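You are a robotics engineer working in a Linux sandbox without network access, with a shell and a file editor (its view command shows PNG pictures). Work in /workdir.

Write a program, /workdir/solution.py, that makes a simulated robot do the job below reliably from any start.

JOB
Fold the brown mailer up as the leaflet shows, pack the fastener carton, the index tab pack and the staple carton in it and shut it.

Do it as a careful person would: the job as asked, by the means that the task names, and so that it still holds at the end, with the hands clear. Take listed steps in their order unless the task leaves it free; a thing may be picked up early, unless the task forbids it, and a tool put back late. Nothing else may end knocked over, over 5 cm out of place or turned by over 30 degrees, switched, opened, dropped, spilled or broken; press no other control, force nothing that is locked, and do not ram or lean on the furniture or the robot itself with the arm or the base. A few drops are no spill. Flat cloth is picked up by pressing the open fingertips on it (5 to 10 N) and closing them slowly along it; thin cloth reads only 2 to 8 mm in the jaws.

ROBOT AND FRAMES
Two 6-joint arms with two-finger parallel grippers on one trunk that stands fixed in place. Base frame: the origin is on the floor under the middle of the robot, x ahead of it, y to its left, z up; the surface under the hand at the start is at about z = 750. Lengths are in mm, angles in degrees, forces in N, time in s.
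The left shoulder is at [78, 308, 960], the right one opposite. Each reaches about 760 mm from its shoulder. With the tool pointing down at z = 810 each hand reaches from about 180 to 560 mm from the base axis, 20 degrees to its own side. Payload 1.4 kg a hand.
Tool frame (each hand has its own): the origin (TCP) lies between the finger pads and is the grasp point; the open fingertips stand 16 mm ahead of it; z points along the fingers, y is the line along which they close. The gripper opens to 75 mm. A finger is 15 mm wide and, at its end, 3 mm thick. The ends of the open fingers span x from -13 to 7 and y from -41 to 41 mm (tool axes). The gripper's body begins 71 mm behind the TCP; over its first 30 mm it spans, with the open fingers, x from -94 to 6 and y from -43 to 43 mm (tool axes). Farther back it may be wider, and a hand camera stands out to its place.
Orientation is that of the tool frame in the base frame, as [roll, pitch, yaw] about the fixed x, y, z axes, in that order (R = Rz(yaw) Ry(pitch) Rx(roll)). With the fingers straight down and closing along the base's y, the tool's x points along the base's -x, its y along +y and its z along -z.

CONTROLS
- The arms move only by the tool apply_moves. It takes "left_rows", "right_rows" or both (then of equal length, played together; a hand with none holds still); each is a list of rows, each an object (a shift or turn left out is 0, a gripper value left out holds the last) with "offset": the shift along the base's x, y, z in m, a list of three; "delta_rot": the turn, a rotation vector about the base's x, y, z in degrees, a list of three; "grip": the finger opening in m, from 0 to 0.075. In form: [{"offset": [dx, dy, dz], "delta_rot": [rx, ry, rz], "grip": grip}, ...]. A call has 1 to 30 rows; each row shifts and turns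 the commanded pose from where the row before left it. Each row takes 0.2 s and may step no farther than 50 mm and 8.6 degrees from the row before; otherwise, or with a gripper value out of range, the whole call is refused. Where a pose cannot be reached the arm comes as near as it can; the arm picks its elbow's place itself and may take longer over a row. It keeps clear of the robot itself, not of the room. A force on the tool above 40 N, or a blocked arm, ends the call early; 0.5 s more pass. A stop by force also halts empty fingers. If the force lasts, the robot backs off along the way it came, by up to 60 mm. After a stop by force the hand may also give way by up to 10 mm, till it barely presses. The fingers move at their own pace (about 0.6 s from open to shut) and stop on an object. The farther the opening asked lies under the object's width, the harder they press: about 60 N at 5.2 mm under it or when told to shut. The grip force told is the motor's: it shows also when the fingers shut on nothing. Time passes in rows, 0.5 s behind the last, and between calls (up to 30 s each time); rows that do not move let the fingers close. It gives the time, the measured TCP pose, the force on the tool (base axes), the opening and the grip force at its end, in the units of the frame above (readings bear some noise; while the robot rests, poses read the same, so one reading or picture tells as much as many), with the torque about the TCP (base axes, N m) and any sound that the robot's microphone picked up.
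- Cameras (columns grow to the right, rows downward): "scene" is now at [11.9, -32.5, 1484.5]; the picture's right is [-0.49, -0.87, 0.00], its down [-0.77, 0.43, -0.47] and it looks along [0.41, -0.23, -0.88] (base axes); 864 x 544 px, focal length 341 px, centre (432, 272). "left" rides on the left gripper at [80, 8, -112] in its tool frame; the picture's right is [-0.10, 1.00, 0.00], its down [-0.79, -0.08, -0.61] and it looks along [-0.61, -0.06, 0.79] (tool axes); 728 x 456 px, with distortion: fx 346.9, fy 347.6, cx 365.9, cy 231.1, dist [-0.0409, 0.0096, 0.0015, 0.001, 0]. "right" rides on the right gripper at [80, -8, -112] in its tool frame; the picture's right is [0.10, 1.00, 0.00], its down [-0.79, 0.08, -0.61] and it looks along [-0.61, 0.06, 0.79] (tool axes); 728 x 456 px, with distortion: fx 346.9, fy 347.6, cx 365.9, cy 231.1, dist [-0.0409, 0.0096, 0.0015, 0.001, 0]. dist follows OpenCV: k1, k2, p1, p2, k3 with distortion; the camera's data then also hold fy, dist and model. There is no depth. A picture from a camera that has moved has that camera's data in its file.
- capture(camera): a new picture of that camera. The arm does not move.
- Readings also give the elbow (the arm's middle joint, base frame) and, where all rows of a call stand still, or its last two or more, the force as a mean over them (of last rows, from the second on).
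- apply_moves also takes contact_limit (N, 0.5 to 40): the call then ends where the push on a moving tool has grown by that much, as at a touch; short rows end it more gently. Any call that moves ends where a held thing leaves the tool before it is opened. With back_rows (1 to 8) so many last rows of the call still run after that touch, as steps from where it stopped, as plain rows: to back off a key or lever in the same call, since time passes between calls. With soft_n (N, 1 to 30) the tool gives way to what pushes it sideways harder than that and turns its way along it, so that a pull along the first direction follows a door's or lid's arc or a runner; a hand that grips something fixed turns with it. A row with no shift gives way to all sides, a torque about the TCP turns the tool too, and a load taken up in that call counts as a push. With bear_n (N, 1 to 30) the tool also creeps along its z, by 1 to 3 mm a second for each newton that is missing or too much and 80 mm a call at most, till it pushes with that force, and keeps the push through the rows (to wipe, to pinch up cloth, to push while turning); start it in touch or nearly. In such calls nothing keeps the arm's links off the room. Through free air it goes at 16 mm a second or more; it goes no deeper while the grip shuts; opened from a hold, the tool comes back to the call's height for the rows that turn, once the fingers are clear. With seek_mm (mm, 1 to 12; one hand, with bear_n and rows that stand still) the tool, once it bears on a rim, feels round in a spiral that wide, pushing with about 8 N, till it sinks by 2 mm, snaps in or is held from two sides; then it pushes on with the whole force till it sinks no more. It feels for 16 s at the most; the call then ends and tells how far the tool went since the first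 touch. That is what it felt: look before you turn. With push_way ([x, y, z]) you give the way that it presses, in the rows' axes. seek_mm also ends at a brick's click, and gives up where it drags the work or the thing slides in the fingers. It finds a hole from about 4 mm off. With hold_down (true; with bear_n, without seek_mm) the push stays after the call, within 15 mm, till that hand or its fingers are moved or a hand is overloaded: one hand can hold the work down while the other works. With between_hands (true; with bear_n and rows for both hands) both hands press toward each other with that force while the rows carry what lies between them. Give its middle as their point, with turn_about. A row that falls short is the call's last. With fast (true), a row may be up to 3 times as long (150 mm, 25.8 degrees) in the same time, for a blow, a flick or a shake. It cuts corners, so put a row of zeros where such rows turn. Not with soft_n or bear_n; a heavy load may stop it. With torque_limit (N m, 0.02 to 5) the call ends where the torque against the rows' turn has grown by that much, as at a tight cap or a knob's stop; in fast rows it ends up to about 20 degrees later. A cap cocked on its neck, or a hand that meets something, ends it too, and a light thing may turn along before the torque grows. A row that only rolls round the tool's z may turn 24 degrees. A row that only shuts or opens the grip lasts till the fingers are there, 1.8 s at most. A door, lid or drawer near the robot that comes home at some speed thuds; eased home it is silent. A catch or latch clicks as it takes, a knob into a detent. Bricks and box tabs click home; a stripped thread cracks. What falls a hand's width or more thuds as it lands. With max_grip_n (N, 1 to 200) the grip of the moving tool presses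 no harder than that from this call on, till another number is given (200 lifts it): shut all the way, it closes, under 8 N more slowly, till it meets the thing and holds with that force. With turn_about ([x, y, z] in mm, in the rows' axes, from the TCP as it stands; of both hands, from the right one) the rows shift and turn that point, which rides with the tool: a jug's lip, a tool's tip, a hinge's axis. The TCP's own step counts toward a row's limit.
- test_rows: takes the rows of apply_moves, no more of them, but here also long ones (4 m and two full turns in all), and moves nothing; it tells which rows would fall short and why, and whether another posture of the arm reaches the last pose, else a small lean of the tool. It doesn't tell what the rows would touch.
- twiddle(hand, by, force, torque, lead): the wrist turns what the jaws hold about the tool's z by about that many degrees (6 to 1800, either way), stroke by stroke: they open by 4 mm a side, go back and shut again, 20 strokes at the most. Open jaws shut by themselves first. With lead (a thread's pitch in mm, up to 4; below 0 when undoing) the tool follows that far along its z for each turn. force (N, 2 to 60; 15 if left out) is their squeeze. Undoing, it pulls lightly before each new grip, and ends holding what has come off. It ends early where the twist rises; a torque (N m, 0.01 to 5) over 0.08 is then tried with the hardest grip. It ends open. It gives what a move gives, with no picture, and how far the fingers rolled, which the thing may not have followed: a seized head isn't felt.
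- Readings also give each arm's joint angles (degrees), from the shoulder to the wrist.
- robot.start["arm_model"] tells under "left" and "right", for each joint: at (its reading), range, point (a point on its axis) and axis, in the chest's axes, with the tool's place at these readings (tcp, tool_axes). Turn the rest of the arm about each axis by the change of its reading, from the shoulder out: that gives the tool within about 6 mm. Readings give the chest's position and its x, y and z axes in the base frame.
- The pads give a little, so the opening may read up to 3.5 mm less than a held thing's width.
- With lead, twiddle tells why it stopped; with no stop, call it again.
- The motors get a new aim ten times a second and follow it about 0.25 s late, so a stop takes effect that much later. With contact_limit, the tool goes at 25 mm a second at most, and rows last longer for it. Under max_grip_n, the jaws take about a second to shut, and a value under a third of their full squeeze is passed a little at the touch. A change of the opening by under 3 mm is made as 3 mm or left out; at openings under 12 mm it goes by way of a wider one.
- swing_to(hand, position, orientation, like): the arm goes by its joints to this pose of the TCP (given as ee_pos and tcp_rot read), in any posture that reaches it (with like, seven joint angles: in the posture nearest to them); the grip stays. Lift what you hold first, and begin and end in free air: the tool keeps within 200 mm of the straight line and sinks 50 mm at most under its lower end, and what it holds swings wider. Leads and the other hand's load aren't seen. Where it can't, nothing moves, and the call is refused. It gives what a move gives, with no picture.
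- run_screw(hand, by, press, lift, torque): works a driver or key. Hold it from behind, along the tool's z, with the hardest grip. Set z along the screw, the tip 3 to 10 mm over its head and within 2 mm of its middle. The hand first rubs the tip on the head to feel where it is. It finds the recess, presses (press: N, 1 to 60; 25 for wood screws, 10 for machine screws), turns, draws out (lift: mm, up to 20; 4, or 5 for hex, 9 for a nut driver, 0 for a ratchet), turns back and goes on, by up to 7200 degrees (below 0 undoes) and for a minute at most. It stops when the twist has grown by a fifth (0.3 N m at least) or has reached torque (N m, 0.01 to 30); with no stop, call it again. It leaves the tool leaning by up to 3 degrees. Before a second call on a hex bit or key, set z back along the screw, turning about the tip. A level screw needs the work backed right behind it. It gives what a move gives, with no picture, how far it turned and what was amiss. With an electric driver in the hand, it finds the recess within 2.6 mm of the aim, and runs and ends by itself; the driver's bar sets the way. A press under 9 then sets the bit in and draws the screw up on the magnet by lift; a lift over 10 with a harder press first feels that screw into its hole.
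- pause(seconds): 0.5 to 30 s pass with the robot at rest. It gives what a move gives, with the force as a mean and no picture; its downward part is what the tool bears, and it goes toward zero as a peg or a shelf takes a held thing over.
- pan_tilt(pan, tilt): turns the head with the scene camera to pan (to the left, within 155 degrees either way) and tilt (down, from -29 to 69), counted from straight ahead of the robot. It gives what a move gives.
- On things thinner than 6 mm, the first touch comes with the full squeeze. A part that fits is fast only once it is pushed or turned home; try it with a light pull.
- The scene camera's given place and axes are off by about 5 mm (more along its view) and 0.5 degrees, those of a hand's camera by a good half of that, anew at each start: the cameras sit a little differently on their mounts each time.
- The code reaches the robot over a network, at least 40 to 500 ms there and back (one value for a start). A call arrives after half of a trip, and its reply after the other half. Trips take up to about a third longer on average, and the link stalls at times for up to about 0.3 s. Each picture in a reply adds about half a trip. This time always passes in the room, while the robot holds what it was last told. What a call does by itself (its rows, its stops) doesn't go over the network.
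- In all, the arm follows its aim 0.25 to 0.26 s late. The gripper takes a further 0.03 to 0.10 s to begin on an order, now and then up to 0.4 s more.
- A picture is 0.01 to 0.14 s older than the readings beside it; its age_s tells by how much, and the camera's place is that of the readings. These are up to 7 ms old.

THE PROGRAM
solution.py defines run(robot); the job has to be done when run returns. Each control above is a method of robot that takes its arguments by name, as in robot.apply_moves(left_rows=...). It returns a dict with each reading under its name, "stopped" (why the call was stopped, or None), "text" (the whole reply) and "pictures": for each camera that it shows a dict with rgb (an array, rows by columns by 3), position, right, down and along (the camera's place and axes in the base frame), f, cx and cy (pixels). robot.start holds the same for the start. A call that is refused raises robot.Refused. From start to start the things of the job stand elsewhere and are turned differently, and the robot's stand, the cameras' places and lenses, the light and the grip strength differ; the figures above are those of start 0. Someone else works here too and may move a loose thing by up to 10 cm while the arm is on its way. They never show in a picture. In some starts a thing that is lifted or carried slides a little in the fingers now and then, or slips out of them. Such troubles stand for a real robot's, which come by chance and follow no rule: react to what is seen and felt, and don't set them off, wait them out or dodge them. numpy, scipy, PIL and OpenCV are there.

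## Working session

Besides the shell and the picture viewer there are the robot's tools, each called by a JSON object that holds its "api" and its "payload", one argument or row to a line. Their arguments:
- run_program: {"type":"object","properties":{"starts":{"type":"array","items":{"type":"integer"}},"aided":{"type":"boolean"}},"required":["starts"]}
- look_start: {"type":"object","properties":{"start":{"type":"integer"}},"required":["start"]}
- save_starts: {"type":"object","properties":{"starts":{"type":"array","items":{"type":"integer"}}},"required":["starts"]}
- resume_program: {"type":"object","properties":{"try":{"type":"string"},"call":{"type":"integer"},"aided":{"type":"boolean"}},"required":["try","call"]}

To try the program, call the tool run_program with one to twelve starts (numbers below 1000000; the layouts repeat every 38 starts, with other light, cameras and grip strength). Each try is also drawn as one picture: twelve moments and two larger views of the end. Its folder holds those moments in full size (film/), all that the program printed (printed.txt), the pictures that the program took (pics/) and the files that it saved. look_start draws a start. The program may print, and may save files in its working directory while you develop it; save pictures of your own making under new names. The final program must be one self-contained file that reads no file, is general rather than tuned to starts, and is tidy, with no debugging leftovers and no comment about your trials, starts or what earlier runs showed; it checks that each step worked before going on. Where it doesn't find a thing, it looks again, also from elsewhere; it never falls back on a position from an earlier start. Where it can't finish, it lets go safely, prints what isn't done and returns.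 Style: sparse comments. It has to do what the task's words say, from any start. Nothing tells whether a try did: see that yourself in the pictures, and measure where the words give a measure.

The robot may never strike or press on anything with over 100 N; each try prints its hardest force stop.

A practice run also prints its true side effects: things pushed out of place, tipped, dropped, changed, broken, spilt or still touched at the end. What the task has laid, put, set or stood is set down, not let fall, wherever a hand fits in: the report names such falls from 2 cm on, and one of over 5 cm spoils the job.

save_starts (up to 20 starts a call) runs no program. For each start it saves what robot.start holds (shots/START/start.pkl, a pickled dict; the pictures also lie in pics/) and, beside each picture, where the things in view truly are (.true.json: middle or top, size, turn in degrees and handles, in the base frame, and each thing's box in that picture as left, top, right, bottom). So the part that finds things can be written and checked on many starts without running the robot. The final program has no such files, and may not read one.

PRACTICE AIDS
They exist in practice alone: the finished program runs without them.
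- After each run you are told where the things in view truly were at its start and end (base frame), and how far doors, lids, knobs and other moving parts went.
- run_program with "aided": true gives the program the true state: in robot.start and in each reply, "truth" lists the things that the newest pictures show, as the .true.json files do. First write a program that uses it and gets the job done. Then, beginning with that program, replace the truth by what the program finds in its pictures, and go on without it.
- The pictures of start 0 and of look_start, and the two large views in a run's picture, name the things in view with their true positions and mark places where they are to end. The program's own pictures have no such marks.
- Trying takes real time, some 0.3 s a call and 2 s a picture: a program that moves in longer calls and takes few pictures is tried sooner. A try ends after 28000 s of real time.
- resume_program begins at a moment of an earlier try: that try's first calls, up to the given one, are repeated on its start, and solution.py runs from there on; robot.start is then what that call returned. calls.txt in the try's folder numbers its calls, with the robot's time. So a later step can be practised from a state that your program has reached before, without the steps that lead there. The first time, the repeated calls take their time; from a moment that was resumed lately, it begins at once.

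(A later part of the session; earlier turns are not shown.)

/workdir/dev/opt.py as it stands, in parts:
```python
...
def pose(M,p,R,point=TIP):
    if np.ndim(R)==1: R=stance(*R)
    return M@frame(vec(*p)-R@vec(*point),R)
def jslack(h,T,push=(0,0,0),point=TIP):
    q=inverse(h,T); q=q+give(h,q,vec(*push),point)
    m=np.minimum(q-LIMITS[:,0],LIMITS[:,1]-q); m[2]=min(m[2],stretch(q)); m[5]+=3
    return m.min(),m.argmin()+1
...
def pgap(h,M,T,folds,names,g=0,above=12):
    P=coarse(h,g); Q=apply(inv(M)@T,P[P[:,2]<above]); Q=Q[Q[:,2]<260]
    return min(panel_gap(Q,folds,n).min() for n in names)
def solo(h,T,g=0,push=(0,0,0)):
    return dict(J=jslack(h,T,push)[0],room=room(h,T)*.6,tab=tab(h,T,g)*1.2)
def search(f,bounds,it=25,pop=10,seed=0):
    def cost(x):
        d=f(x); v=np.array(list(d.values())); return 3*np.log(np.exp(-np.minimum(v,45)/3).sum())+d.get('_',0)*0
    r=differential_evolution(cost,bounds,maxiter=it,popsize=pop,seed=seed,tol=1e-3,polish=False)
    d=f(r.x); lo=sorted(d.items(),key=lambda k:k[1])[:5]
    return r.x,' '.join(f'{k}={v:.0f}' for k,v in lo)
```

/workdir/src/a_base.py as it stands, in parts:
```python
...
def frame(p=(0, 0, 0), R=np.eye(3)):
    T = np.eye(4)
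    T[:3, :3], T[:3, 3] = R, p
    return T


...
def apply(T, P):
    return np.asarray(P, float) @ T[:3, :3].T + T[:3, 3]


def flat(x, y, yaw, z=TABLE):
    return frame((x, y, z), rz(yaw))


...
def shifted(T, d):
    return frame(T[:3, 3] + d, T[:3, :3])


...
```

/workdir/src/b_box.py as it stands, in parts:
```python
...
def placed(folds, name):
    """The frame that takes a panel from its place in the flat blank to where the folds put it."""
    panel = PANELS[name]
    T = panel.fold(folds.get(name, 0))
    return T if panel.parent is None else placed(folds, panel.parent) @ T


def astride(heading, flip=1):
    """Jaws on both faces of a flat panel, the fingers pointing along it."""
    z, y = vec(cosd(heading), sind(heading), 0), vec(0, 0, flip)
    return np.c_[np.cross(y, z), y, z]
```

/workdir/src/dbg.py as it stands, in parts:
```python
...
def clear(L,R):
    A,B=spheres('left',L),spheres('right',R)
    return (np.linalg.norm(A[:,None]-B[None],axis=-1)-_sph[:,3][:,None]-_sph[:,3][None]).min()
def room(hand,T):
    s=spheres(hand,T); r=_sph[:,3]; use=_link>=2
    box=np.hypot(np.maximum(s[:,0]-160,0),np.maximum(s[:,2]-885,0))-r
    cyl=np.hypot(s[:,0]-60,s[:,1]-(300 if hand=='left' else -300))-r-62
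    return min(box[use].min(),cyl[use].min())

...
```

```bash
cd /workdir; cat src/dbg.py solution.py; cat dev/fake.py dev/opt.py dev/f1.py dev/show.py dev/o
```

```text
import sys,pickle,os,time
from e_job import *
from PIL import Image
np.set_printoptions(precision=1,suppress=True,linewidth=200)
SHORT={'front wall':'F','back wall':'B','left front ear':'lfe','right front ear':'rfe','left back ear':'lbe','right back ear':'rbe','left outer wall':'lo','right outer wall':'ro','left wall top':'lt','right wall top':'rt','left inner wall':'li','right inner wall':'ri','lid':'L','left lid wing':'lw','right lid wing':'rw','tuck flap':'T'}
class DRig(Rig):
    n=0; now=0; full=False; truth={}; quiet=False
    def call(self,name,**args):
        r=super().call(name,**args); self.n+=1; self.now=r.get('time_s',self.now)
        self.truth={t['name'].replace('brown mailer ',''):t for t in r.get('truth',[])}
        if name!='capture':
            odd=[l for l in r['text'].split('\n') if not l.startswith(('time_s','left_','right_','chest','head pan','left joints','right joints'))]
            if odd: print('   !!',self.n,*odd)
        return r
    def state(self):
        t=self.truth; m=t.get('brown mailer')
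        s=' '.join(f"{v}={t[k]['now']:.1f}" for k,v in SHORT.items() if k in t and (abs(t[k]['now'])>.25 or self.full))
        return (f"M={m['centre'][0]:.0f},{m['centre'][1]:.0f},{m['centre'][2]:.0f} {m['yaw']:.0f} t{m['tilt']} " if m else '')+s
    def tell(self,tag,M=np.eye(4),hands=HANDS,cams=('scene',)):
        tr={}
        for c in cams:
            v=self.look(c); tr.update(self.truth); Image.fromarray(v.rgb).save(f'v_{self.n:03d}_{tag.replace(" ","_")}_{c}.jpg',quality=90)
        if cams: self.truth=tr
        s=''
        for h in hands:
            a=self.arms[h]; s+=f" {h[0]}: p={apply(inv(M),a.pose[:3,3])} e={M[:3,:3].T@(a.pose[:3,3]-a.goal[:3,3])} o={a.opening:.0f}"
        print(f'#{self.n} {self.now:.0f}s {tag}:',self.state(),s)
    def save(self,name,**extra):
        d={k:v for k,v in self.__dict__.items() if k!='robot'}
        pickle.dump((d,extra),open(f'ck_{name}.pkl','wb')); print(f'== checkpoint {name} at call {self.n}')
    def load(self,run,name):
        d,extra=pickle.load(open(f'/workdir/runs/{run}/ck_{name}.pkl','rb')); self.__dict__.update(d)
        for a in self.arms.values(): a.__dict__.setdefault('push',np.zeros(3)); a.__dict__.setdefault('point',vec(2,0,16))
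        return extra
def begin():
    sys.stdout=open('out.txt','w',buffering=1)
def tool(p,z,y,at=(0,0,0)):
    z=unit(z); y=unit(np.array(y,float)-z*(z@np.array(y,float))); R=np.c_[np.cross(y,z),y,z]
    return frame(np.array(p,float)-R@vec(*at),R)
def link_frames(hand,T):
    q=inverse(hand,T); R=rz(q[0]); p=SHOULDER+R@vec(20,0,0); F=[]
    for turn,link in ((q[1],(0,0,264)),(q[2]-90,(245,0,60)),(q[3],(74,0,0))):
        R=R@ry(turn); p=p+R@vec(*link); F.append(frame(p,R))
    F.append(frame(p,R@rz(90-q[4])))
    F=[MIRROR@f for f in F] if hand=='left' else F
    return np.array(F[:3]+[F[3]]+[T@MIRROR if hand=='left' else T])
_link,_sph=pickle.load(open('/workdir/dev/spheres.pkl','rb'))
def spheres(hand,T):
    f=link_frames(hand,T)[_link]; return np.einsum('kij,kj->ki',f[:,:3,:3],_sph[:,:3])+f[:,:3,3]
def clear(L,R):
    A,B=spheres('left',L),spheres('right',R)
    return (np.linalg.norm(A[:,None]-B[None],axis=-1)-_sph[:,3][:,None]-_sph[:,3][None]).min()
def room(hand,T):
    s=spheres(hand,T); r=_sph[:,3]; use=_link>=2
    box=np.hypot(np.maximum(s[:,0]-160,0),np.maximum(s[:,2]-885,0))-r
    cyl=np.hypot(s[:,0]-60,s[:,1]-(300 if hand=='left' else -300))-r-62
    return min(box[use].min(),cyl[use].min())

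class DJob(Job):
    forces=False
    def note(self,tag,*cams):
        rig=self.rig; tr=dict(rig.truth)
        for c in cams:
            v=rig.look(c); tr.update(rig.truth); Image.fromarray(v.rgb).save(f'v_{rig.n:03d}_{tag.split()[0]}_{c}.jpg',quality=90)
            v.soft=None; v.hidden=v.hidden.astype(np.uint8); pickle.dump((v,rig.truth,self.M,dict(self.folds)),open(f'v_{rig.n:03d}_{tag.split()[0]}_{c}.pkl','wb'))
        rig.truth=tr
        s=''
        for h in HANDS:
            p=self.where(h)
            if np.hypot(*p[:2])<330 and p[2]<190: s+=f" {h[0].upper()}{p}"+(f"o{rig.arms[h].opening:.0f}")+(f" F{self.M[:3,:3].T@rig.arms[h].force}" if self.forces else '')
        print(f'#{rig.n} {rig.now:.0f}s {tag}:',rig.state(),s)
    def save(self,name):
        for v,_,_ in self.rig.tips: v.rgb=v.soft=v.hidden=None
        self.rig.save(name,**{k:v for k,v in self.__dict__.items() if k!='rig'})
    def load(self,run,name):
        self.__dict__.update(self.rig.load(run,name))
def start(robot,run=None,name=None):
    begin(); job=DJob(DRig(robot))
    if run: job.load(run,name)
    return job

LONG={'front wall':'front','back wall':'back','lid':'lid','tuck flap':'flap'}
for _s in ('left','right'): LONG.update({f'{_s} front ear':f'{_s} front ear',f'{_s} back ear':f'{_s} back ear',f'{_s} outer wall':f'{_s} outer',f'{_s} wall top':f'{_s} top',f'{_s} inner wall':f'{_s} inner',f'{_s} lid wing':f'{_s} wing'})
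def true_folds(t): return {v:t[k]['now'] for k,v in LONG.items() if k in t}
def load_view(f):
    v,t,M,folds=pickle.load(open(f,'rb')); v.soft=cv2.GaussianBlur(v.rgb.astype(np.float32),(0,0),.7); v.hidden=v.hidden.astype(np.float32); return v,t,M,folds
def overlay(v,M,folds,z=3,pad=25):
    e=Edges(v,M,folds); e.find(2); lo=np.maximum(e.uv.min(0)-pad,0).astype(int); hi=(e.uv.max(0)+pad).astype(int)
    im=cv2.resize(v.rgb[lo[1]:hi[1],lo[0]:hi[0]],None,fx=z,fy=z,interpolation=cv2.INTER_CUBIC); r=np.abs(e.miss(frames_of(M,folds)))
    for p,f,d,c in zip(e.uv,e.found,r,e.clear): cv2.circle(im,tuple(((p-lo+.5)*z).astype(int)),1,((0,255,0) if c else (0,255,255)) if f and d<1 else (255,0,0),-1)
    return im
def sheet(ims,cols=3,file='/workdir/dev/v.png',w=None):
    w=w or 1400//cols; ims=[cv2.resize(i,(w,int(i.shape[0]*w/i.shape[1])),interpolation=cv2.INTER_AREA) for i in ims]; h=max(i.shape[0] for i in ims)
    W=np.zeros((h*((len(ims)+cols-1)//cols),w*cols,3),np.uint8)
    for k,i in enumerate(ims): W[k//cols*h:k//cols*h+i.shape[0],k%cols*w:(k%cols+1)*w]=i
    Image.fromarray(W).save(file)
import sys; sys.path.insert(0,'/workdir/src')
from dbg import *
def run(robot):
    job=start(robot,'030_start38','placed'); job.home=(388,-232)
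    job.colours={'scene':job.rig.look('scene').colour_at(apply(job.M,BLANK_FACE))}
    job.crease_front_wall(); job.save('front'); job.crease_ears(); job.note('done','scene'); job.save('ears')
"""Offline check of the job's moves: joint slack, stand keep-out, hand-hand, table, panels."""
import sys; sys.path.insert(0,'/workdir/src')
from dbg import *
def hand_cloud(hand,opening,step=4.):
    P=[]
    for s in (1,-1):
        for (z0,b0,t0),(z1,b1,t1) in zip(FIN,FIN[1:]):
            for t in np.arange(0,1,step/max(abs(z1-z0),abs(b1-b0))):
                z,b,th=z0+(z1-z0)*t,b0+(b1-b0)*t,t0+(t1-t0)*t
                for x in np.linspace(b,6.5,int((6.5-b)/step)+2):
                    P+=[(x,s*opening/2,z),(x,s*(opening/2+th),z)]
    nf=len(P); g=lambda a,b: np.linspace(a,b,int(abs(b-a)/7)+2)
    def box(x0,x1,y0,y1,z0,z1):
        return [(x,y,z) for x in g(x0,x1) for y in g(y0,y1) for z in g(z0,z1) if x in (x0,x1) or y in (y0,y1) or z in (z0,z1)]
    m=1 if hand=='left' else -1
    P+=box(-94,6,-43,43,-101,-71)+box(-75,-13,-31,31,-190,-101)+box(6,75,-8,8,-130,-114)+box(68,106,8*m-21,8*m+21,-142,-104)
    return np.array(P,float),nf
_clouds={}
def cloud(hand,opening):
    k=(hand,round(opening))
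    if k not in _clouds: _clouds[k]=hand_cloud(*k)
    return _clouds[k]
def panel_gap(P,folds,name):
    Q=apply(inv(placed(folds,name)),P); O=PANELS[name].outline; A,B=O,np.roll(O,-1,0); D=B-A
    w=Q[:,None,:2]-A; t=np.clip((w*D).sum(-1)/(D*D).sum(-1),0,1); d=np.linalg.norm(w-t[...,None]*D,axis=-1).min(1)
    cr=((A[:,1]>Q[:,None,1])!=(B[:,1]>Q[:,None,1]))&(Q[:,None,0]<A[:,0]+(Q[:,None,1]-A[:,1])*D[:,0]/(D[:,1]+1e-12))
    d=np.where(cr.sum(1)%2,-d,d); h=np.abs(Q[:,2]-CARD/2)-CARD/2
    return np.where((d>0)|(h>0),np.hypot(np.maximum(d,0),np.maximum(h,0)),np.maximum(d,h))
def stretch(q):
    return .5*(516.2-np.sqrt(264**2+252.2**2+2*264*252.2*cosd(max(q[2]-13.76,0))))-2 if q[2]>13.76 else q[2]-16
class FakeRobot:
    start={'left_ee_pos':[281.4,425.5,959.9],'left_tcp_rot':[-180,-2,-179.4],'left_opening':75,'left_contact_force':[0,0,0],
           'right_ee_pos':[351.7,-178.8,962.4],'right_tcp_rot':[178.9,.3,-179.3],'right_opening':75,'right_contact_force':[0,0,0]}
class FakeRig(Rig):
    def __init__(self):
        super().__init__(FakeRobot); self.rows=[]; self.history=[]
        for h,a in self.arms.items(): a.aim=a.q=inverse(h,PARK[h])
    def play(self,paths,free=False,**how):
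        n=max(map(len,paths.values()))
        for i in range(n):
            cmd={}
            for h,a in self.arms.items():
                if h in paths:
                    r=paths[h][min(i,len(paths[h])-1)]; a.aim=a.q=inverse(h,r.T); a.grip=r.grip; a.opening=max(r.grip,2); a.push=r.push; a.true=r.T
                cmd[h]=a.aim+give(h,a.aim,a.push,a.point)
            self.rows.append({h:(a.goal,a.grip,cmd[h],h in paths) for h,a in self.arms.items()})
    def settle(self,*a,**k): pass
    def wait(self,s): pass
    def call(self,*a,**k): return None
    def take(self,r): pass
class FakeJob(Job):
    verbose=True; tips=False; panels=True
    def __init__(self,X=400,yaw=None,Y=-232):
        super().__init__(FakeRig()); self.M=flat(X,Y,WORK_YAW if yaw is None else yaw); self.home=(X,Y); self.worst={}; self.before={}; self.shots=[]
    def locate(self,*a,**k): pass
    def note(self,tag,*cams):
        rows,self.rig.rows=self.rig.rows,[]
        if not rows: return
        out={}
        def low(k,v,extra=''):
            if k not in out or v<out[k][0]: out[k]=(v,extra)
        for i,r in enumerate(rows):
            low('hh',min(clear(r['left'][0],r['right'][0]),clear(forward('left',r['left'][2]),forward('right',r['right'][2]))),f'@{i}/{len(rows)}')
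            for h,(T,g,q,moved) in r.items():
                if not moved: continue
                m=np.minimum(q-LIMITS[:,0],LIMITS[:,1]-q); m[2]=min(m[2],stretch(q)); low(h[0]+'J',m.min(),f'j{m.argmin()+1}')
                low(h[0]+'room',min(room(h,T),room(h,forward(h,q))))
                P,nf=cloud(h,g); low(h[0]+'tab',apply(T,P[P[:,2]<-12])[:,2].min()-TABLE)
        s=' '.join(f'{k}={v:.0f}{e}' for k,(v,e) in out.items() if v<{'J':12}.get(k[1:],15 if k[1:]=='tab' else 25))
        for k,(v,e) in out.items():
            if v<self.worst.get(k,(1e9,))[0]: self.worst[k]=(round(v),tag,e)
        if self.panels:
            for h,(T,g,q,moved) in rows[-1].items():
                P,nf=cloud(h,g); Q=apply(inv(self.M)@T,P)
                for name in PANELS:
                    d=panel_gap(Q,self.folds,name); k=d.argmin()
                    if d[k]<6 and P[k,2]<(99 if self.tips else 12) and (moved or P[k,2]<8): s+=f' [{h[0]}:{name} {d[k]:.0f} z{P[k,2]:.0f}]'
        self.shots.append((tag,dict(self.folds),rows[-1]))
        if self.verbose and s: print(f'  {tag}: {s}')
    def draw(self,tags=None,file='/workdir/dev/v.png',views=((-90,8),(0,8),(-90,89)),size=330,span=520):
        shots=[s for s in self.shots if tags is None or any(s[0].startswith(t) for t in tags)]; ims=[]
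        for tag,folds,row in shots:
            line=[]
            for az,el in views:
                eye=rz(az)@ry(-el)@vec(1,0,0); rt=rz(az)@vec(0,1,0); up=np.cross(eye,rt); polys=[]
                for name,p in PANELS.items(): polys.append((apply(placed(folds,name),np.c_[p.outline,0*p.outline[:,0]+1.35]),(110,160,200)))
                for h,(T,g,q,_) in row.items():
                    X=inv(self.M)@T; m=1 if h=='left' else -1; col=(200,120,60) if h=='left' else (60,60,200)
                    bx=lambda *b: np.array([(x,y,z) for x in b[:2] for y in b[2:4] for z in b[4:]],float)
                    for S in hand_solids(g)[:-1]+[bx(-94,6,-43,43,-101,-71),bx(-75,-13,-31,31,-190,-101),bx(6,75,-8,8,-130,-114),bx(68,106,8*m-21,8*m+21,-142,-104)]: polys.append((apply(X,S),col))
                im=np.full((size,size,3),255,np.uint8); f=lambda P: np.c_[size/2+(P-(0,20,90))@rt*size/span,size/2-(P-(0,20,90))@up*size/span]
                for P,col in sorted(polys,key=lambda p:(p[0]@eye).mean()):
                    H=cv2.convexHull(f(P).astype(np.int32)); o=im.copy(); cv2.fillConvexPoly(o,H,col); im=cv2.addWeighted(o,.55,im,.45,0); cv2.polylines(im,[H],True,tuple(int(c*.5) for c in col))
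                cv2.putText(im,tag,(3,12),0,.4,(0,0,0)); line.append(im)
            ims.append(np.vstack(line))
        cv2.imwrite(file,np.hstack(ims))
"""Static pose scoring for stance searches."""
from fake import *
from scipy.optimize import differential_evolution
def pose(M,p,R,point=TIP):
    if np.ndim(R)==1: R=stance(*R)
    return M@frame(vec(*p)-R@vec(*point),R)
def jslack(h,T,push=(0,0,0),point=TIP):
    q=inverse(h,T); q=q+give(h,q,vec(*push),point)
    m=np.minimum(q-LIMITS[:,0],LIMITS[:,1]-q); m[2]=min(m[2],stretch(q)); m[5]+=3
    return m.min(),m.argmin()+1
_c={}
def coarse(h,g):
    k=(h,round(g/5))
    if k not in _c:
        P,nf=hand_cloud(h,5*k[1],8.); _c[k]=np.vstack([P[:nf],P[nf::3]])
    return _c[k]
def tab(h,T,g=0):
    P=coarse(h,g); return apply(T,P[P[:,2]<-12])[:,2].min()-TABLE
def pgap(h,M,T,folds,names,g=0,above=12):
    P=coarse(h,g); Q=apply(inv(M)@T,P[P[:,2]<above]); Q=Q[Q[:,2]<260]
    return min(panel_gap(Q,folds,n).min() for n in names)
def solo(h,T,g=0,push=(0,0,0)):
    return dict(J=jslack(h,T,push)[0],room=room(h,T)*.6,tab=tab(h,T,g)*1.2)
def search(f,bounds,it=25,pop=10,seed=0):
    def cost(x):
        d=f(x); v=np.array(list(d.values())); return 3*np.log(np.exp(-np.minimum(v,45)/3).sum())+d.get('_',0)*0
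    r=differential_evolution(cost,bounds,maxiter=it,popsize=pop,seed=seed,tol=1e-3,polish=False)
    d=f(r.x); lo=sorted(d.items(),key=lambda k:k[1])[:5]
    return r.x,' '.join(f'{k}={v:.0f}' for k,v in lo)
from fake import *
for X,e in ((398,3),(360,-3)):
    print('==',X); j=FakeJob(X,WORK_YAW+e); j.panels=X>380
    j.crease_front_wall(); j.crease_ears(); j.note('end')
import sys,glob,os
from PIL import Image,ImageDraw
run=sys.argv[1] if len(sys.argv)>1 and sys.argv[1]!='-' else sorted(glob.glob('/workdir/runs/*'))[-1]
pat=sys.argv[2] if len(sys.argv)>2 else '*'
cols=int(sys.argv[3]) if len(sys.argv)>3 else 4
box=eval(sys.argv[4]) if len(sys.argv)>4 else (300,120,660,400)
fs=sorted(set(f for p in pat.split(',') for f in glob.glob(f'{run}/v_{p}*.jpg')))
w=1400//cols; h=w*7//9
W=Image.new('RGB',(w*cols,h*((len(fs)+cols-1)//cols)))
for i,f in enumerate(fs):
    im=Image.open(f)
    if 'scene' in f: im=im.crop(box).resize((w,h),Image.LANCZOS)
    else: im=im.rotate(180).crop((70,0,656,456)).resize((w,h),Image.LANCZOS)
    ImageDraw.Draw(im).text((3,3),os.path.basename(f)[2:-4],fill=(0,255,255))
    W.paste(im,((i%cols)*w,(i//cols)*h))
W.save('/workdir/dev/v.png')
#!/bin/bash
d=${1:-$(ls -d /workdir/runs/* | tail -1)}
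cat $d/out.txt | cut -c1-${W:-260} | sed -z 's/\n      / /g'
grep -A12 Traceback $d/printed.txt | tail -8
```

View /workdir/start0/pics/000_scene.png

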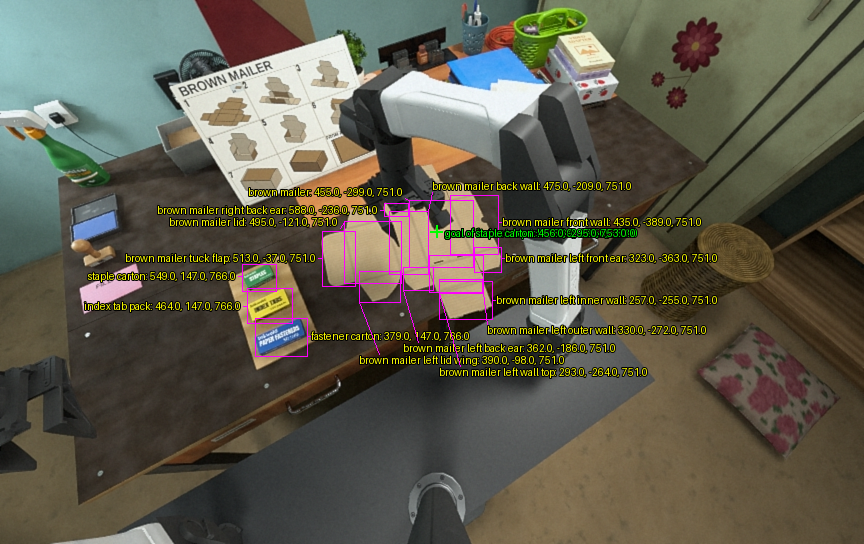

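```bash
cd /workdir; ls runs | tail -12; ls runs/037_start38 | head -60; dev/o runs/037_start38; ls pics dev/*.png
```

```text
027_start13
028_start13
029_start38
029_start42
030_start38
031_start38
032_start38
033_start38
034_start38
035_start38
036_start38
037_start38
calls.txt
ck_ears.pkl
ck_front.pkl
film
film.png
out.txt
pics
printed.txt
solution.py
v_085_peeled_scene.jpg
v_085_peeled_scene.pkl
v_088_let_scene.jpg
v_088_let_scene.pkl
v_092_pinned_scene.jpg
v_092_pinned_scene.pkl
v_095_flat_scene.jpg
v_095_flat_scene.pkl
v_098_set_scene.jpg
v_098_set_scene.pkl
v_099_set_right.jpg
v_099_set_right.pkl
v_117_flat_scene.jpg
v_117_flat_scene.pkl
v_120_set_scene.jpg
v_120_set_scene.pkl
v_121_set_left.jpg
v_121_set_left.pkl
v_136_peeled_scene.jpg
v_136_peeled_scene.pkl
v_142_flat_scene.jpg
v_142_flat_scene.pkl
v_145_set_scene.jpg
v_145_set_scene.pkl
v_146_set_right.jpg
v_146_set_right.pkl
v_160_peeled_scene.jpg
v_160_peeled_scene.pkl
v_166_flat_scene.jpg
v_166_flat_scene.pkl
v_169_set_scene.jpg
v_169_set_scene.pkl
v_170_set_left.jpg
v_170_set_left.pkl
v_174_done_scene.jpg
v_174_done_scene.pkl
#77 191s hold left: M=411,-229,752 -50 t0   L[-29.7  78.8  -9. ]o0
#85 207s peeled 3.8: M=418,-225,779 -50 t29 F=8.6 B=28.8 lo=3.8 ro=3.4  L[-30.1  73.1 -11.6]o0 R[ 54.1 -94.   98.3]o41
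#88 212s let go: M=412,-230,756 -50 t5 B=4.8 lo=0.9 ro=0.9  L[-30.1  80.1 -10.8]o0 R[  51.7 -135.9    9. ]o40
#92 223s pinned: M=412,-230,752 -50 t1 F=13.7 B=6.0 lo=0.7 ro=0.7  L[-44.3  32.4 -13.1]o0 R[  56.  -114.9    4.8]o40
#95 238s flat front: M=412,-230,751 -50 t0 F=153.9 B=6.1 lfe=-54.4 rfe=-49.4  L[-44.3  32.3 -14. ]o0 R[ 55.6 -11.1  25.4]o40
#99 243s set front: M=412,-230,751 -50 t0 F=91.2 B=6.1 lfe=-29.2 rfe=-26.4  L[-44.3  32.1 -13.8]o0 R[ 56.4 -69.1  90.8]o40
== checkpoint front at call 100
#102 253s located [ 401.7 -234.3] -50.6 base=6.2(1/2) back=6.3(0/0) front=91.2(76/84) left front ear=90.2(19/45) right front ear=-25.9(29/31) [384 439]: M=413,-230,758 -50 t7 F=91.2 B=6.5 lfe=-29.2 rfe=-26.4 
#108 266s pinched front: M=413,-230,758 -49 t7 F=90.8 B=6.5 lfe=-29.2 rfe=-26.4  R[ 30.9 -52.1  58.7]o2
#112 271s located [ 386.2 -232.1] -84.6 back=5.8(0/0) front=93.0(22/87) [259 437]: M=397,-229,751 -84 t0 F=91.2 B=7.1 lfe=-29.2 rfe=-26.4  R[ 34.2 -59.   43.8]o2
#117 293s flat left front ear: M=398,-229,751 -84 t0 F=91.2 B=7.1 lfe=166.2 rfe=-26.4  L[-53.4 -42.8  39.9]o0 R[ 34.1 -58.5  43.7]o2
#121 298s set left front ear: M=398,-229,751 -84 t0 F=91.2 B=7.1 lfe=99.1 rfe=-26.4  L[-101.5  -15.6   96.6]o0 R[ 34.  -58.5  43.7]o2
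#126 318s hold left: M=398,-229,759 -84 t7 F=91.2 B=7.2 lfe=99.1 lo=1.5 ro=0.8  L[-66.4  74.1  -7.8]o0
#127 318s located [ 387.9 -232.3] -85.2 base=7.0(0/0) back=6.8(0/0) front=91.3(72/87) [324 430]: M=398,-229,759 -84 t7 F=91.2 B=7.2 lfe=99.1 lo=1.5 ro=0.9  L[-67.5  71.7  -7.8]o0
#136 336s peeled 5.0: M=399,-229,759 -84 t7 F=91.2 B=7.2 lfe=99.1 rbe=43.2 lo=1.5 ro=1.3  L[-62.9  71.5  -5. ]o0 R[124.5  80.8  35.4]o41
#139 342s wedged: M=399,-229,759 -84 t7 F=91.2 B=7.2 lfe=99.1 rbe=18.6 lo=1.5 ro=1.3  L[-67.5  72.   -8. ]o0 R[137.3  80.2   2.4]o40
#142 354s flat right back ear: M=399,-229,759 -84 t7 F=91.2 B=7.2 lfe=99.1 rbe=168.8 lo=1.5 ro=1.3  L[-67.2  71.5  -8.3]o0 R[55.5 80.6 10.3]o40
#146 359s set right back ear: M=399,-229,759 -84 t7 F=91.2 B=7.2 lfe=99.1 rbe=100.8 lo=1.5 ro=1.3  L[-67.1  71.5  -8.3]o0 R[101.2  84.1  91.2]o40
#150 376s hold right: M=399,-229,759 -84 t7 F=91.2 B=7.2 lfe=99.1 rfe=-26.4 rbe=100.7 lo=1.0 ro=1.1  R[29.  93.2 -2.2]o0
#151 376s located [ 388.8 -231.7] -85.2 base=6.2(1/1) back=5.8(1/14) front=93.7(55/87) [281 477]: M=399,-229,759 -84 t7 F=91.2 B=7.2 lfe=99.1 rbe=100.7 ro=1.2  R[29.5 92.3 -2.2]o0
#160 396s peeled 8.6: M=399,-229,759 -84 t7 F=91.2 B=7.2 lfe=99.1 lbe=13.4 rbe=100.7 lo=1.1 ro=1.3  L[-138.3   74.7   13.4]o40 R[26.8 92.2 -2. ]o0
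#163 402s wedged: M=399,-229,759 -84 t7 F=91.2 B=7.2 lfe=99.1 lbe=2.5 rbe=100.7 lo=1.1 ro=1.3  L[-140.3   85.4    7.8]o40 R[29.3 92.2 -2.1]o0
#166 414s flat left back ear: M=399,-229,759 -84 t7 F=91.2 B=7.2 lfe=99.1 lbe=2.5 rbe=100.7 lo=1.1 ro=1.3  L[-55.   82.4  10.4]o40 R[29.3 92.3 -2.1]o0
#170 419s set left back ear: M=399,-229,759 -84 t7 F=91.2 B=7.2 lfe=99.1 lbe=2.5 rbe=100.7 lo=1.1 ro=1.3  L[-99.4  82.5  87.2]o40 R[29.3 92.3 -2.1]o0
#173 428s located [ 388.3 -231.8] -85.2 base=6.9(2/2) back=6.8(12/14) front=92.1(70/87) left front ear=84.0(10/41) left back ear=-27.9(13/23) right back ear=100.7(35/41) [388 499]: M=399,-229,759 -84 t7 F=91.2 B=7.2 lfe=99.1 rfe=-26.4 rbe=100.7 lo=1.0 ro=1.0 
#174 428s done: M=399,-229,759 -84 t7 F=91.2 B=7.2 lfe=99.1 rfe=-26.4 rbe=100.7 lo=1.0 ro=1.0 
== checkpoint ears at call 174
dev/v.png
dev/v2.png

pics:
```

```bash
cd /workdir; cat dev/f4.py dev/f5.py
```

```text
from opt import *
def grasp(M,folds,name,u,v,az,flip=1): return M@placed(folds,name)@frame(vec(u,v,1.35)-astride(az,flip)@vec(2,0,16),astride(az,flip))
for yaw in (-80,-90):
  Ms=[flat(X,-232,yaw) for X in (365,395)]
  for s,h,o in ((-1,'left','right'),(1,'right','left')):
    name=SIDE[s]+' front ear'
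    def f(x):
        u,lean,tu0,tv0,sp0,tu1,tv1,sp1=x; d={}
        for M in Ms:
            H=grasp(M,{'front':92},'front',u,-102,90-lean); e={'h'+k:v for k,v in solo(o,H,0,(0,0,-10)).items()}
            e['hup']=jslack(o,shifted(H,(0,0,45)))[0]
            for i,a in enumerate((-50,30,100,165)):
                t=(a+50)/215; folds={'front':92,name:a}
                T=pose(M,apply(placed(folds,name),(s*130,-95,-3)),(tu0+(tu1-tu0)*t,tv0+(tv1-tv0)*t,sp0+(sp1-sp0)*t))
                e.update({k+str(i):v for k,v in solo(h,T).items()}); e[f'hh{i}']=clear(H,T)*.6 if o=='left' else clear(T,H)*.6
                if i in (0,2): e[f'up{i}']=jslack(h,shifted(T,(0,0,55)))[0]
                if i and M is Ms[0]: e[f'p{i}']=25+3*pgap(h,M,T,folds,[name,'front'],0,0)
            for k in e: d[k]=min(e[k],d.get(k,99))
        return d
    sp=(-60,60) if s>0 else (40,150)
    print(yaw,h,*search(f,[(-s*65,-s*35)[::s],(-30,35),(-35,35),(-20,35),sp,(-35,35),(-25,25),sp],it=16,pop=6))
from opt import *
PT=lambda s: vec(6,-20*s*-1,16)
for yaw in (-85,):
  Ms=[flat(X,-232,yaw+e) for X,e in ((362,-3),(395,3))]
  for s,h,o in ((-1,'left','right'),(1,'right','left')):
    name=SIDE[s]+' back ear'
    F={'front':92,'left front ear':95,'right front ear':-30,'right back ear':97 if s<0 else 0}
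    def f(x):
        u,v,tu,tv,sp,pv,tv0,tu1,tv1=x; d={}
        for M in Ms:
            H=pose(M,(u,v,2.7),(tu,tv,sp)); e={'h'+k:v for k,v in solo(o,H,0,(0,0,-20)).items()}
            e['hup']=jslack(o,shifted(H,(0,0,80)))[0]
            if M is Ms[0]: e['hp']=1.5*pgap(o,M,H,F,['front','left front ear']+['right back ear']*(s<0))
            R=stance(-s*6,pv,90-s*6); pt=vec(6,20*np.sign(R[0,1]*s),16)
            poses=[pose(M,(s*143,82,0),R,pt),pose(M,(s*143,82,38),R,pt),pose(M,(s*140,82,5),(-s*30,tv0,90),pt),pose(M,(s*90,82,40),(-s*(30+tu1)/2,(tv0+tv1)/2,90),pt),pose(M,(s*53,82,12),(-s*tu1,tv1,90),pt)]
            for i,T in enumerate(poses):
                e.update({k+str(i):v for k,v in solo(h,T,40).items()}); e[f'hh{i}']=clear(H,T)*.6 if o=='left' else clear(T,H)*.6
            for k in e: d[k]=min(e[k],d.get(k,99))
        return d
    print(yaw,h,*search(f,[(-20,60) if s<0 else (-68,20),(72,100),(-30,38),(-25,30),(-30,200),(6,28),(0,28),(10,35),(0,28)],it=20,pop=6))
```

```bash
cd /workdir/dev; cat > f6.py <<'E'
from opt import *
import sys
s=int(sys.argv[1]); h,o=SIDE[s],SIDE[-s]
Ms=[flat(X,Y,-52+e) for X,Y,e in ((365,-232,-3),(391,-232,3),(391,-180,-3))]
name=SIDE[s]+' back ear'
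F={'front':92,'back':8,'left front ear':-28,'right front ear':-28,'right back ear':95 if s<0 else 0}
def f(x):
    u,v,tu,tv,sp,tv0,sp0,tu1,tv1=x; d={}
    if s>0: u,v,tu,tv,sp=-35,35,26,7,80
    for M in Ms:
        H=pose(M,(u,v,2.7),(tu,tv,sp)); e={'h'+k:v for k,v in solo(o,H,0,(0,0,-20)).items()}
        e['hup']=jslack(o,shifted(H,(0,0,80)))[0]
        if M is Ms[0]: e['hp']=1.5*pgap(o,M,H,F,['front','left front ear','right front ear']+['right back ear']*(s<0))
        poses=[pose(M,(s*152,102,2),(-s*35,tv0,sp0)),pose(M,(s*90,98,45),(-s*(35+tu1)/2,(tv0+tv1)/2,sp0)),pose(M,(s*53,100,20),(-s*tu1,tv1,sp0))]
        for i,T in enumerate(poses):
            e.update({k+str(i):v for k,v in solo(h,T,0).items()}); e[f'hh{i}']=clear(H,T)*.6 if o=='left' else clear(T,H)*.6
        e['up']=jslack(h,shifted(poses[0],(0,0,80)))[0]
        for k in e: d[k]=min(e[k],d.get(k,99))
    return d
print(h,*search(f,[(-20,65),(10,45),(-30,30),(-25,30),(-30,140),(0,15),(75,105),(10,35),(-10,28)],it=20,pop=6))
E
(timeout 500 python f6.py 1 & timeout 500 python f6.py -1; wait)
```

```text
right [ -1.1  11.7   2.4 -24.3  90.9  15.  105.   18.2  14.8] up=-73 J0=-60 J1=3 hh2=4 hup=20
left [54.3 13.8  2.1  5.1 -3.7  0.5 75.1 32.  -3.6] tab0=26 htab=37 room0=37 hup=40 J2=42
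```

```bash
cd /workdir/dev; cat > f7.py <<'E'
from opt import *
MID=vec(2,0,16)
def grasp(M,folds,name,u,v,az,flip=1): return M@placed(folds,name)@frame(vec(u,v,1.35)-astride(az,flip)@MID,astride(az,flip))
F={'front':92,'back':92,'left front ear':92,'right front ear':92,'left back ear':92,'right back ear':92}
print('R raise')
for yaw in (-85,-95):
  for X in (365,391):
    M=flat(X,-232,yaw); s=''
    for B,lean in ((8,-15),(8,-10),(8,-5),(38,-12),(38,-5),(58,45),(92,35),(92,45)):
        p=apply(placed({**F,'back':B},'right back ear'),(112,100,1.35)); T=pose(M,p,(0,lean,90),MID)
        s+=f' B{B},{lean}: {jslack("right",T)[0]:.0f}/{jslack("right",shifted(T,-40*T[:3,2]))[0]:.0f} r{room("right",T):.0f}'
    print(yaw,X,s)
print('L final')
for yaw in (-85,-95,-105):
 for Y in (-232,-180):
  for X in (365,391):
    M=flat(X,Y,yaw); s=''
    H=pose(M,(89,35,42),(0,42,90),MID)
    for p,tu,tv in (((-90,0,25),0,30),((-90,0,25),0,38),((-90,0,25),8,35),((-75,0,70),0,35),((-75,0,70),15,35),((-130,0,125),20,30),((-260,0,2),6,25),((-250,0,5),33,20)):
        T=pose(M,p,(tu,tv,90),MID); s+=f' | {jslack("left",T)[0]:.0f}j{jslack("left",T)[1]} h{clear(T,H):.0f} r{room("left",T):.0f}'
    print(yaw,Y,X,s)
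E
python f7.py
```

```text
R raise
-85 365  B8,-15: 4/-15 r249 B8,-10: 15/6 r235 B8,-5: 25/17 r221 B38,-12: 15/5 r226 B38,-5: 27/19 r206 B58,45: 30/26 r102 B92,35: 34/32 r82 B92,45: 23/20 r74
-85 391  B8,-15: -20/-35 r275 B8,-10: 2/-14 r260 B8,-5: 12/7 r247 B38,-12: 6/-9 r251 B38,-5: 20/13 r231 B58,45: 36/32 r128 B92,35: 40/38 r108 B92,45: 29/25 r100
-95 365  B8,-15: 10/-1 r234 B8,-10: 19/11 r219 B8,-5: 28/21 r205 B38,-12: 18/9 r211 B38,-5: 29/21 r190 B58,45: 26/22 r85 B92,35: 30/28 r66 B92,45: 20/16 r58
-95 391  B8,-15: -4/-24 r259 B8,-10: 9/1 r245 B8,-5: 19/14 r231 B38,-12: 11/1 r236 B38,-5: 24/16 r215 B58,45: 32/28 r111 B92,35: 36/34 r92 B92,45: 26/21 r84
L final
-85 -232 365  | 17j3 h46 r38 | 24j3 h40 r29 | 39j3 h60 r31 | 10j3 h24 r33 | 42j3 h50 r32 | 63j3 h108 r59 | 56j3 h221 r29 | 40j3 h239 r35
-85 -232 391  | 11j3 h46 r64 | 19j3 h42 r55 | 33j3 h60 r57 | 6j3 h27 r59 | 36j3 h50 r58 | 56j3 h108 r77 | 61j3 h223 r55 | 45j3 h239 r61
-85 -180 365  | 40j3 h46 r38 | 48j3 h46 r29 | 61j5 h60 r31 | 34j3 h36 r33 | 65j6 h50 r32 | 66j3 h108 r59 | 46j3 h224 r29 | 33j3 h239 r35
-85 -180 391  | 34j3 h46 r64 | 43j3 h46 r55 | 56j3 h60 r57 | 28j3 h39 r59 | 58j3 h50 r58 | 69j4 h108 r77 | 51j3 h224 r55 | 39j3 h239 r61
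-95 -232 365  | 21j3 h46 r54 | 31j3 h46 r45 | 42j3 h60 r50 | 17j3 h43 r47 | 44j3 h50 r50 | 58j3 h108 r80 | 63j3 h224 r76 | 54j3 h239 r90
-95 -232 391  | 14j3 h46 r80 | 25j3 h46 r71 | 36j3 h60 r76 | 11j3 h43 r73 | 38j3 h50 r76 | 50j3 h108 r101 | 69j3 h224 r102 | 61j3 h239 r116
-95 -180 365  | 43j3 h46 r54 | 54j3 h46 r45 | 64j3 h60 r50 | 40j3 h37 r47 | 66j3 h50 r50 | 70j3 h108 r80 | 54j3 h224 r76 | 49j3 h239 r90
-95 -180 391  | 36j3 h46 r80 | 48j3 h46 r71 | 57j3 h60 r76 | 34j3 h38 r73 | 59j3 h50 r76 | 68j3 h108 r101 | 60j3 h224 r102 | 56j3 h239 r116
-105 -232 365  | 22j3 h46 r74 | 35j3 h46 r66 | 42j3 h60 r73 | 21j3 h40 r65 | 43j3 h50 r72 | 49j3 h108 r108 | 68j3 h224 r128 | 61j5 h239 r148
-105 -232 391  | 15j3 h46 r100 | 28j3 h46 r92 | 35j3 h60 r99 | 15j3 h41 r91 | 36j3 h50 r98 | 40j3 h108 r132 | 57j3 h224 r154 | 59j3 h239 r174
-105 -180 365  | 43j3 h46 r74 | 57j3 h46 r66 | 63j3 h60 r73 | 43j3 h29 r65 | 64j3 h50 r72 | 66j3 h108 r108 | 66j3 h224 r128 | 58j5 h239 r148
-105 -180 391  | 36j3 h46 r100 | 50j3 h46 r92 | 55j3 h60 r99 | 36j3 h33 r91 | 56j3 h50 r98 | 56j3 h108 r132 | 71j3 h224 r154 | 57j5 h239 r174
```

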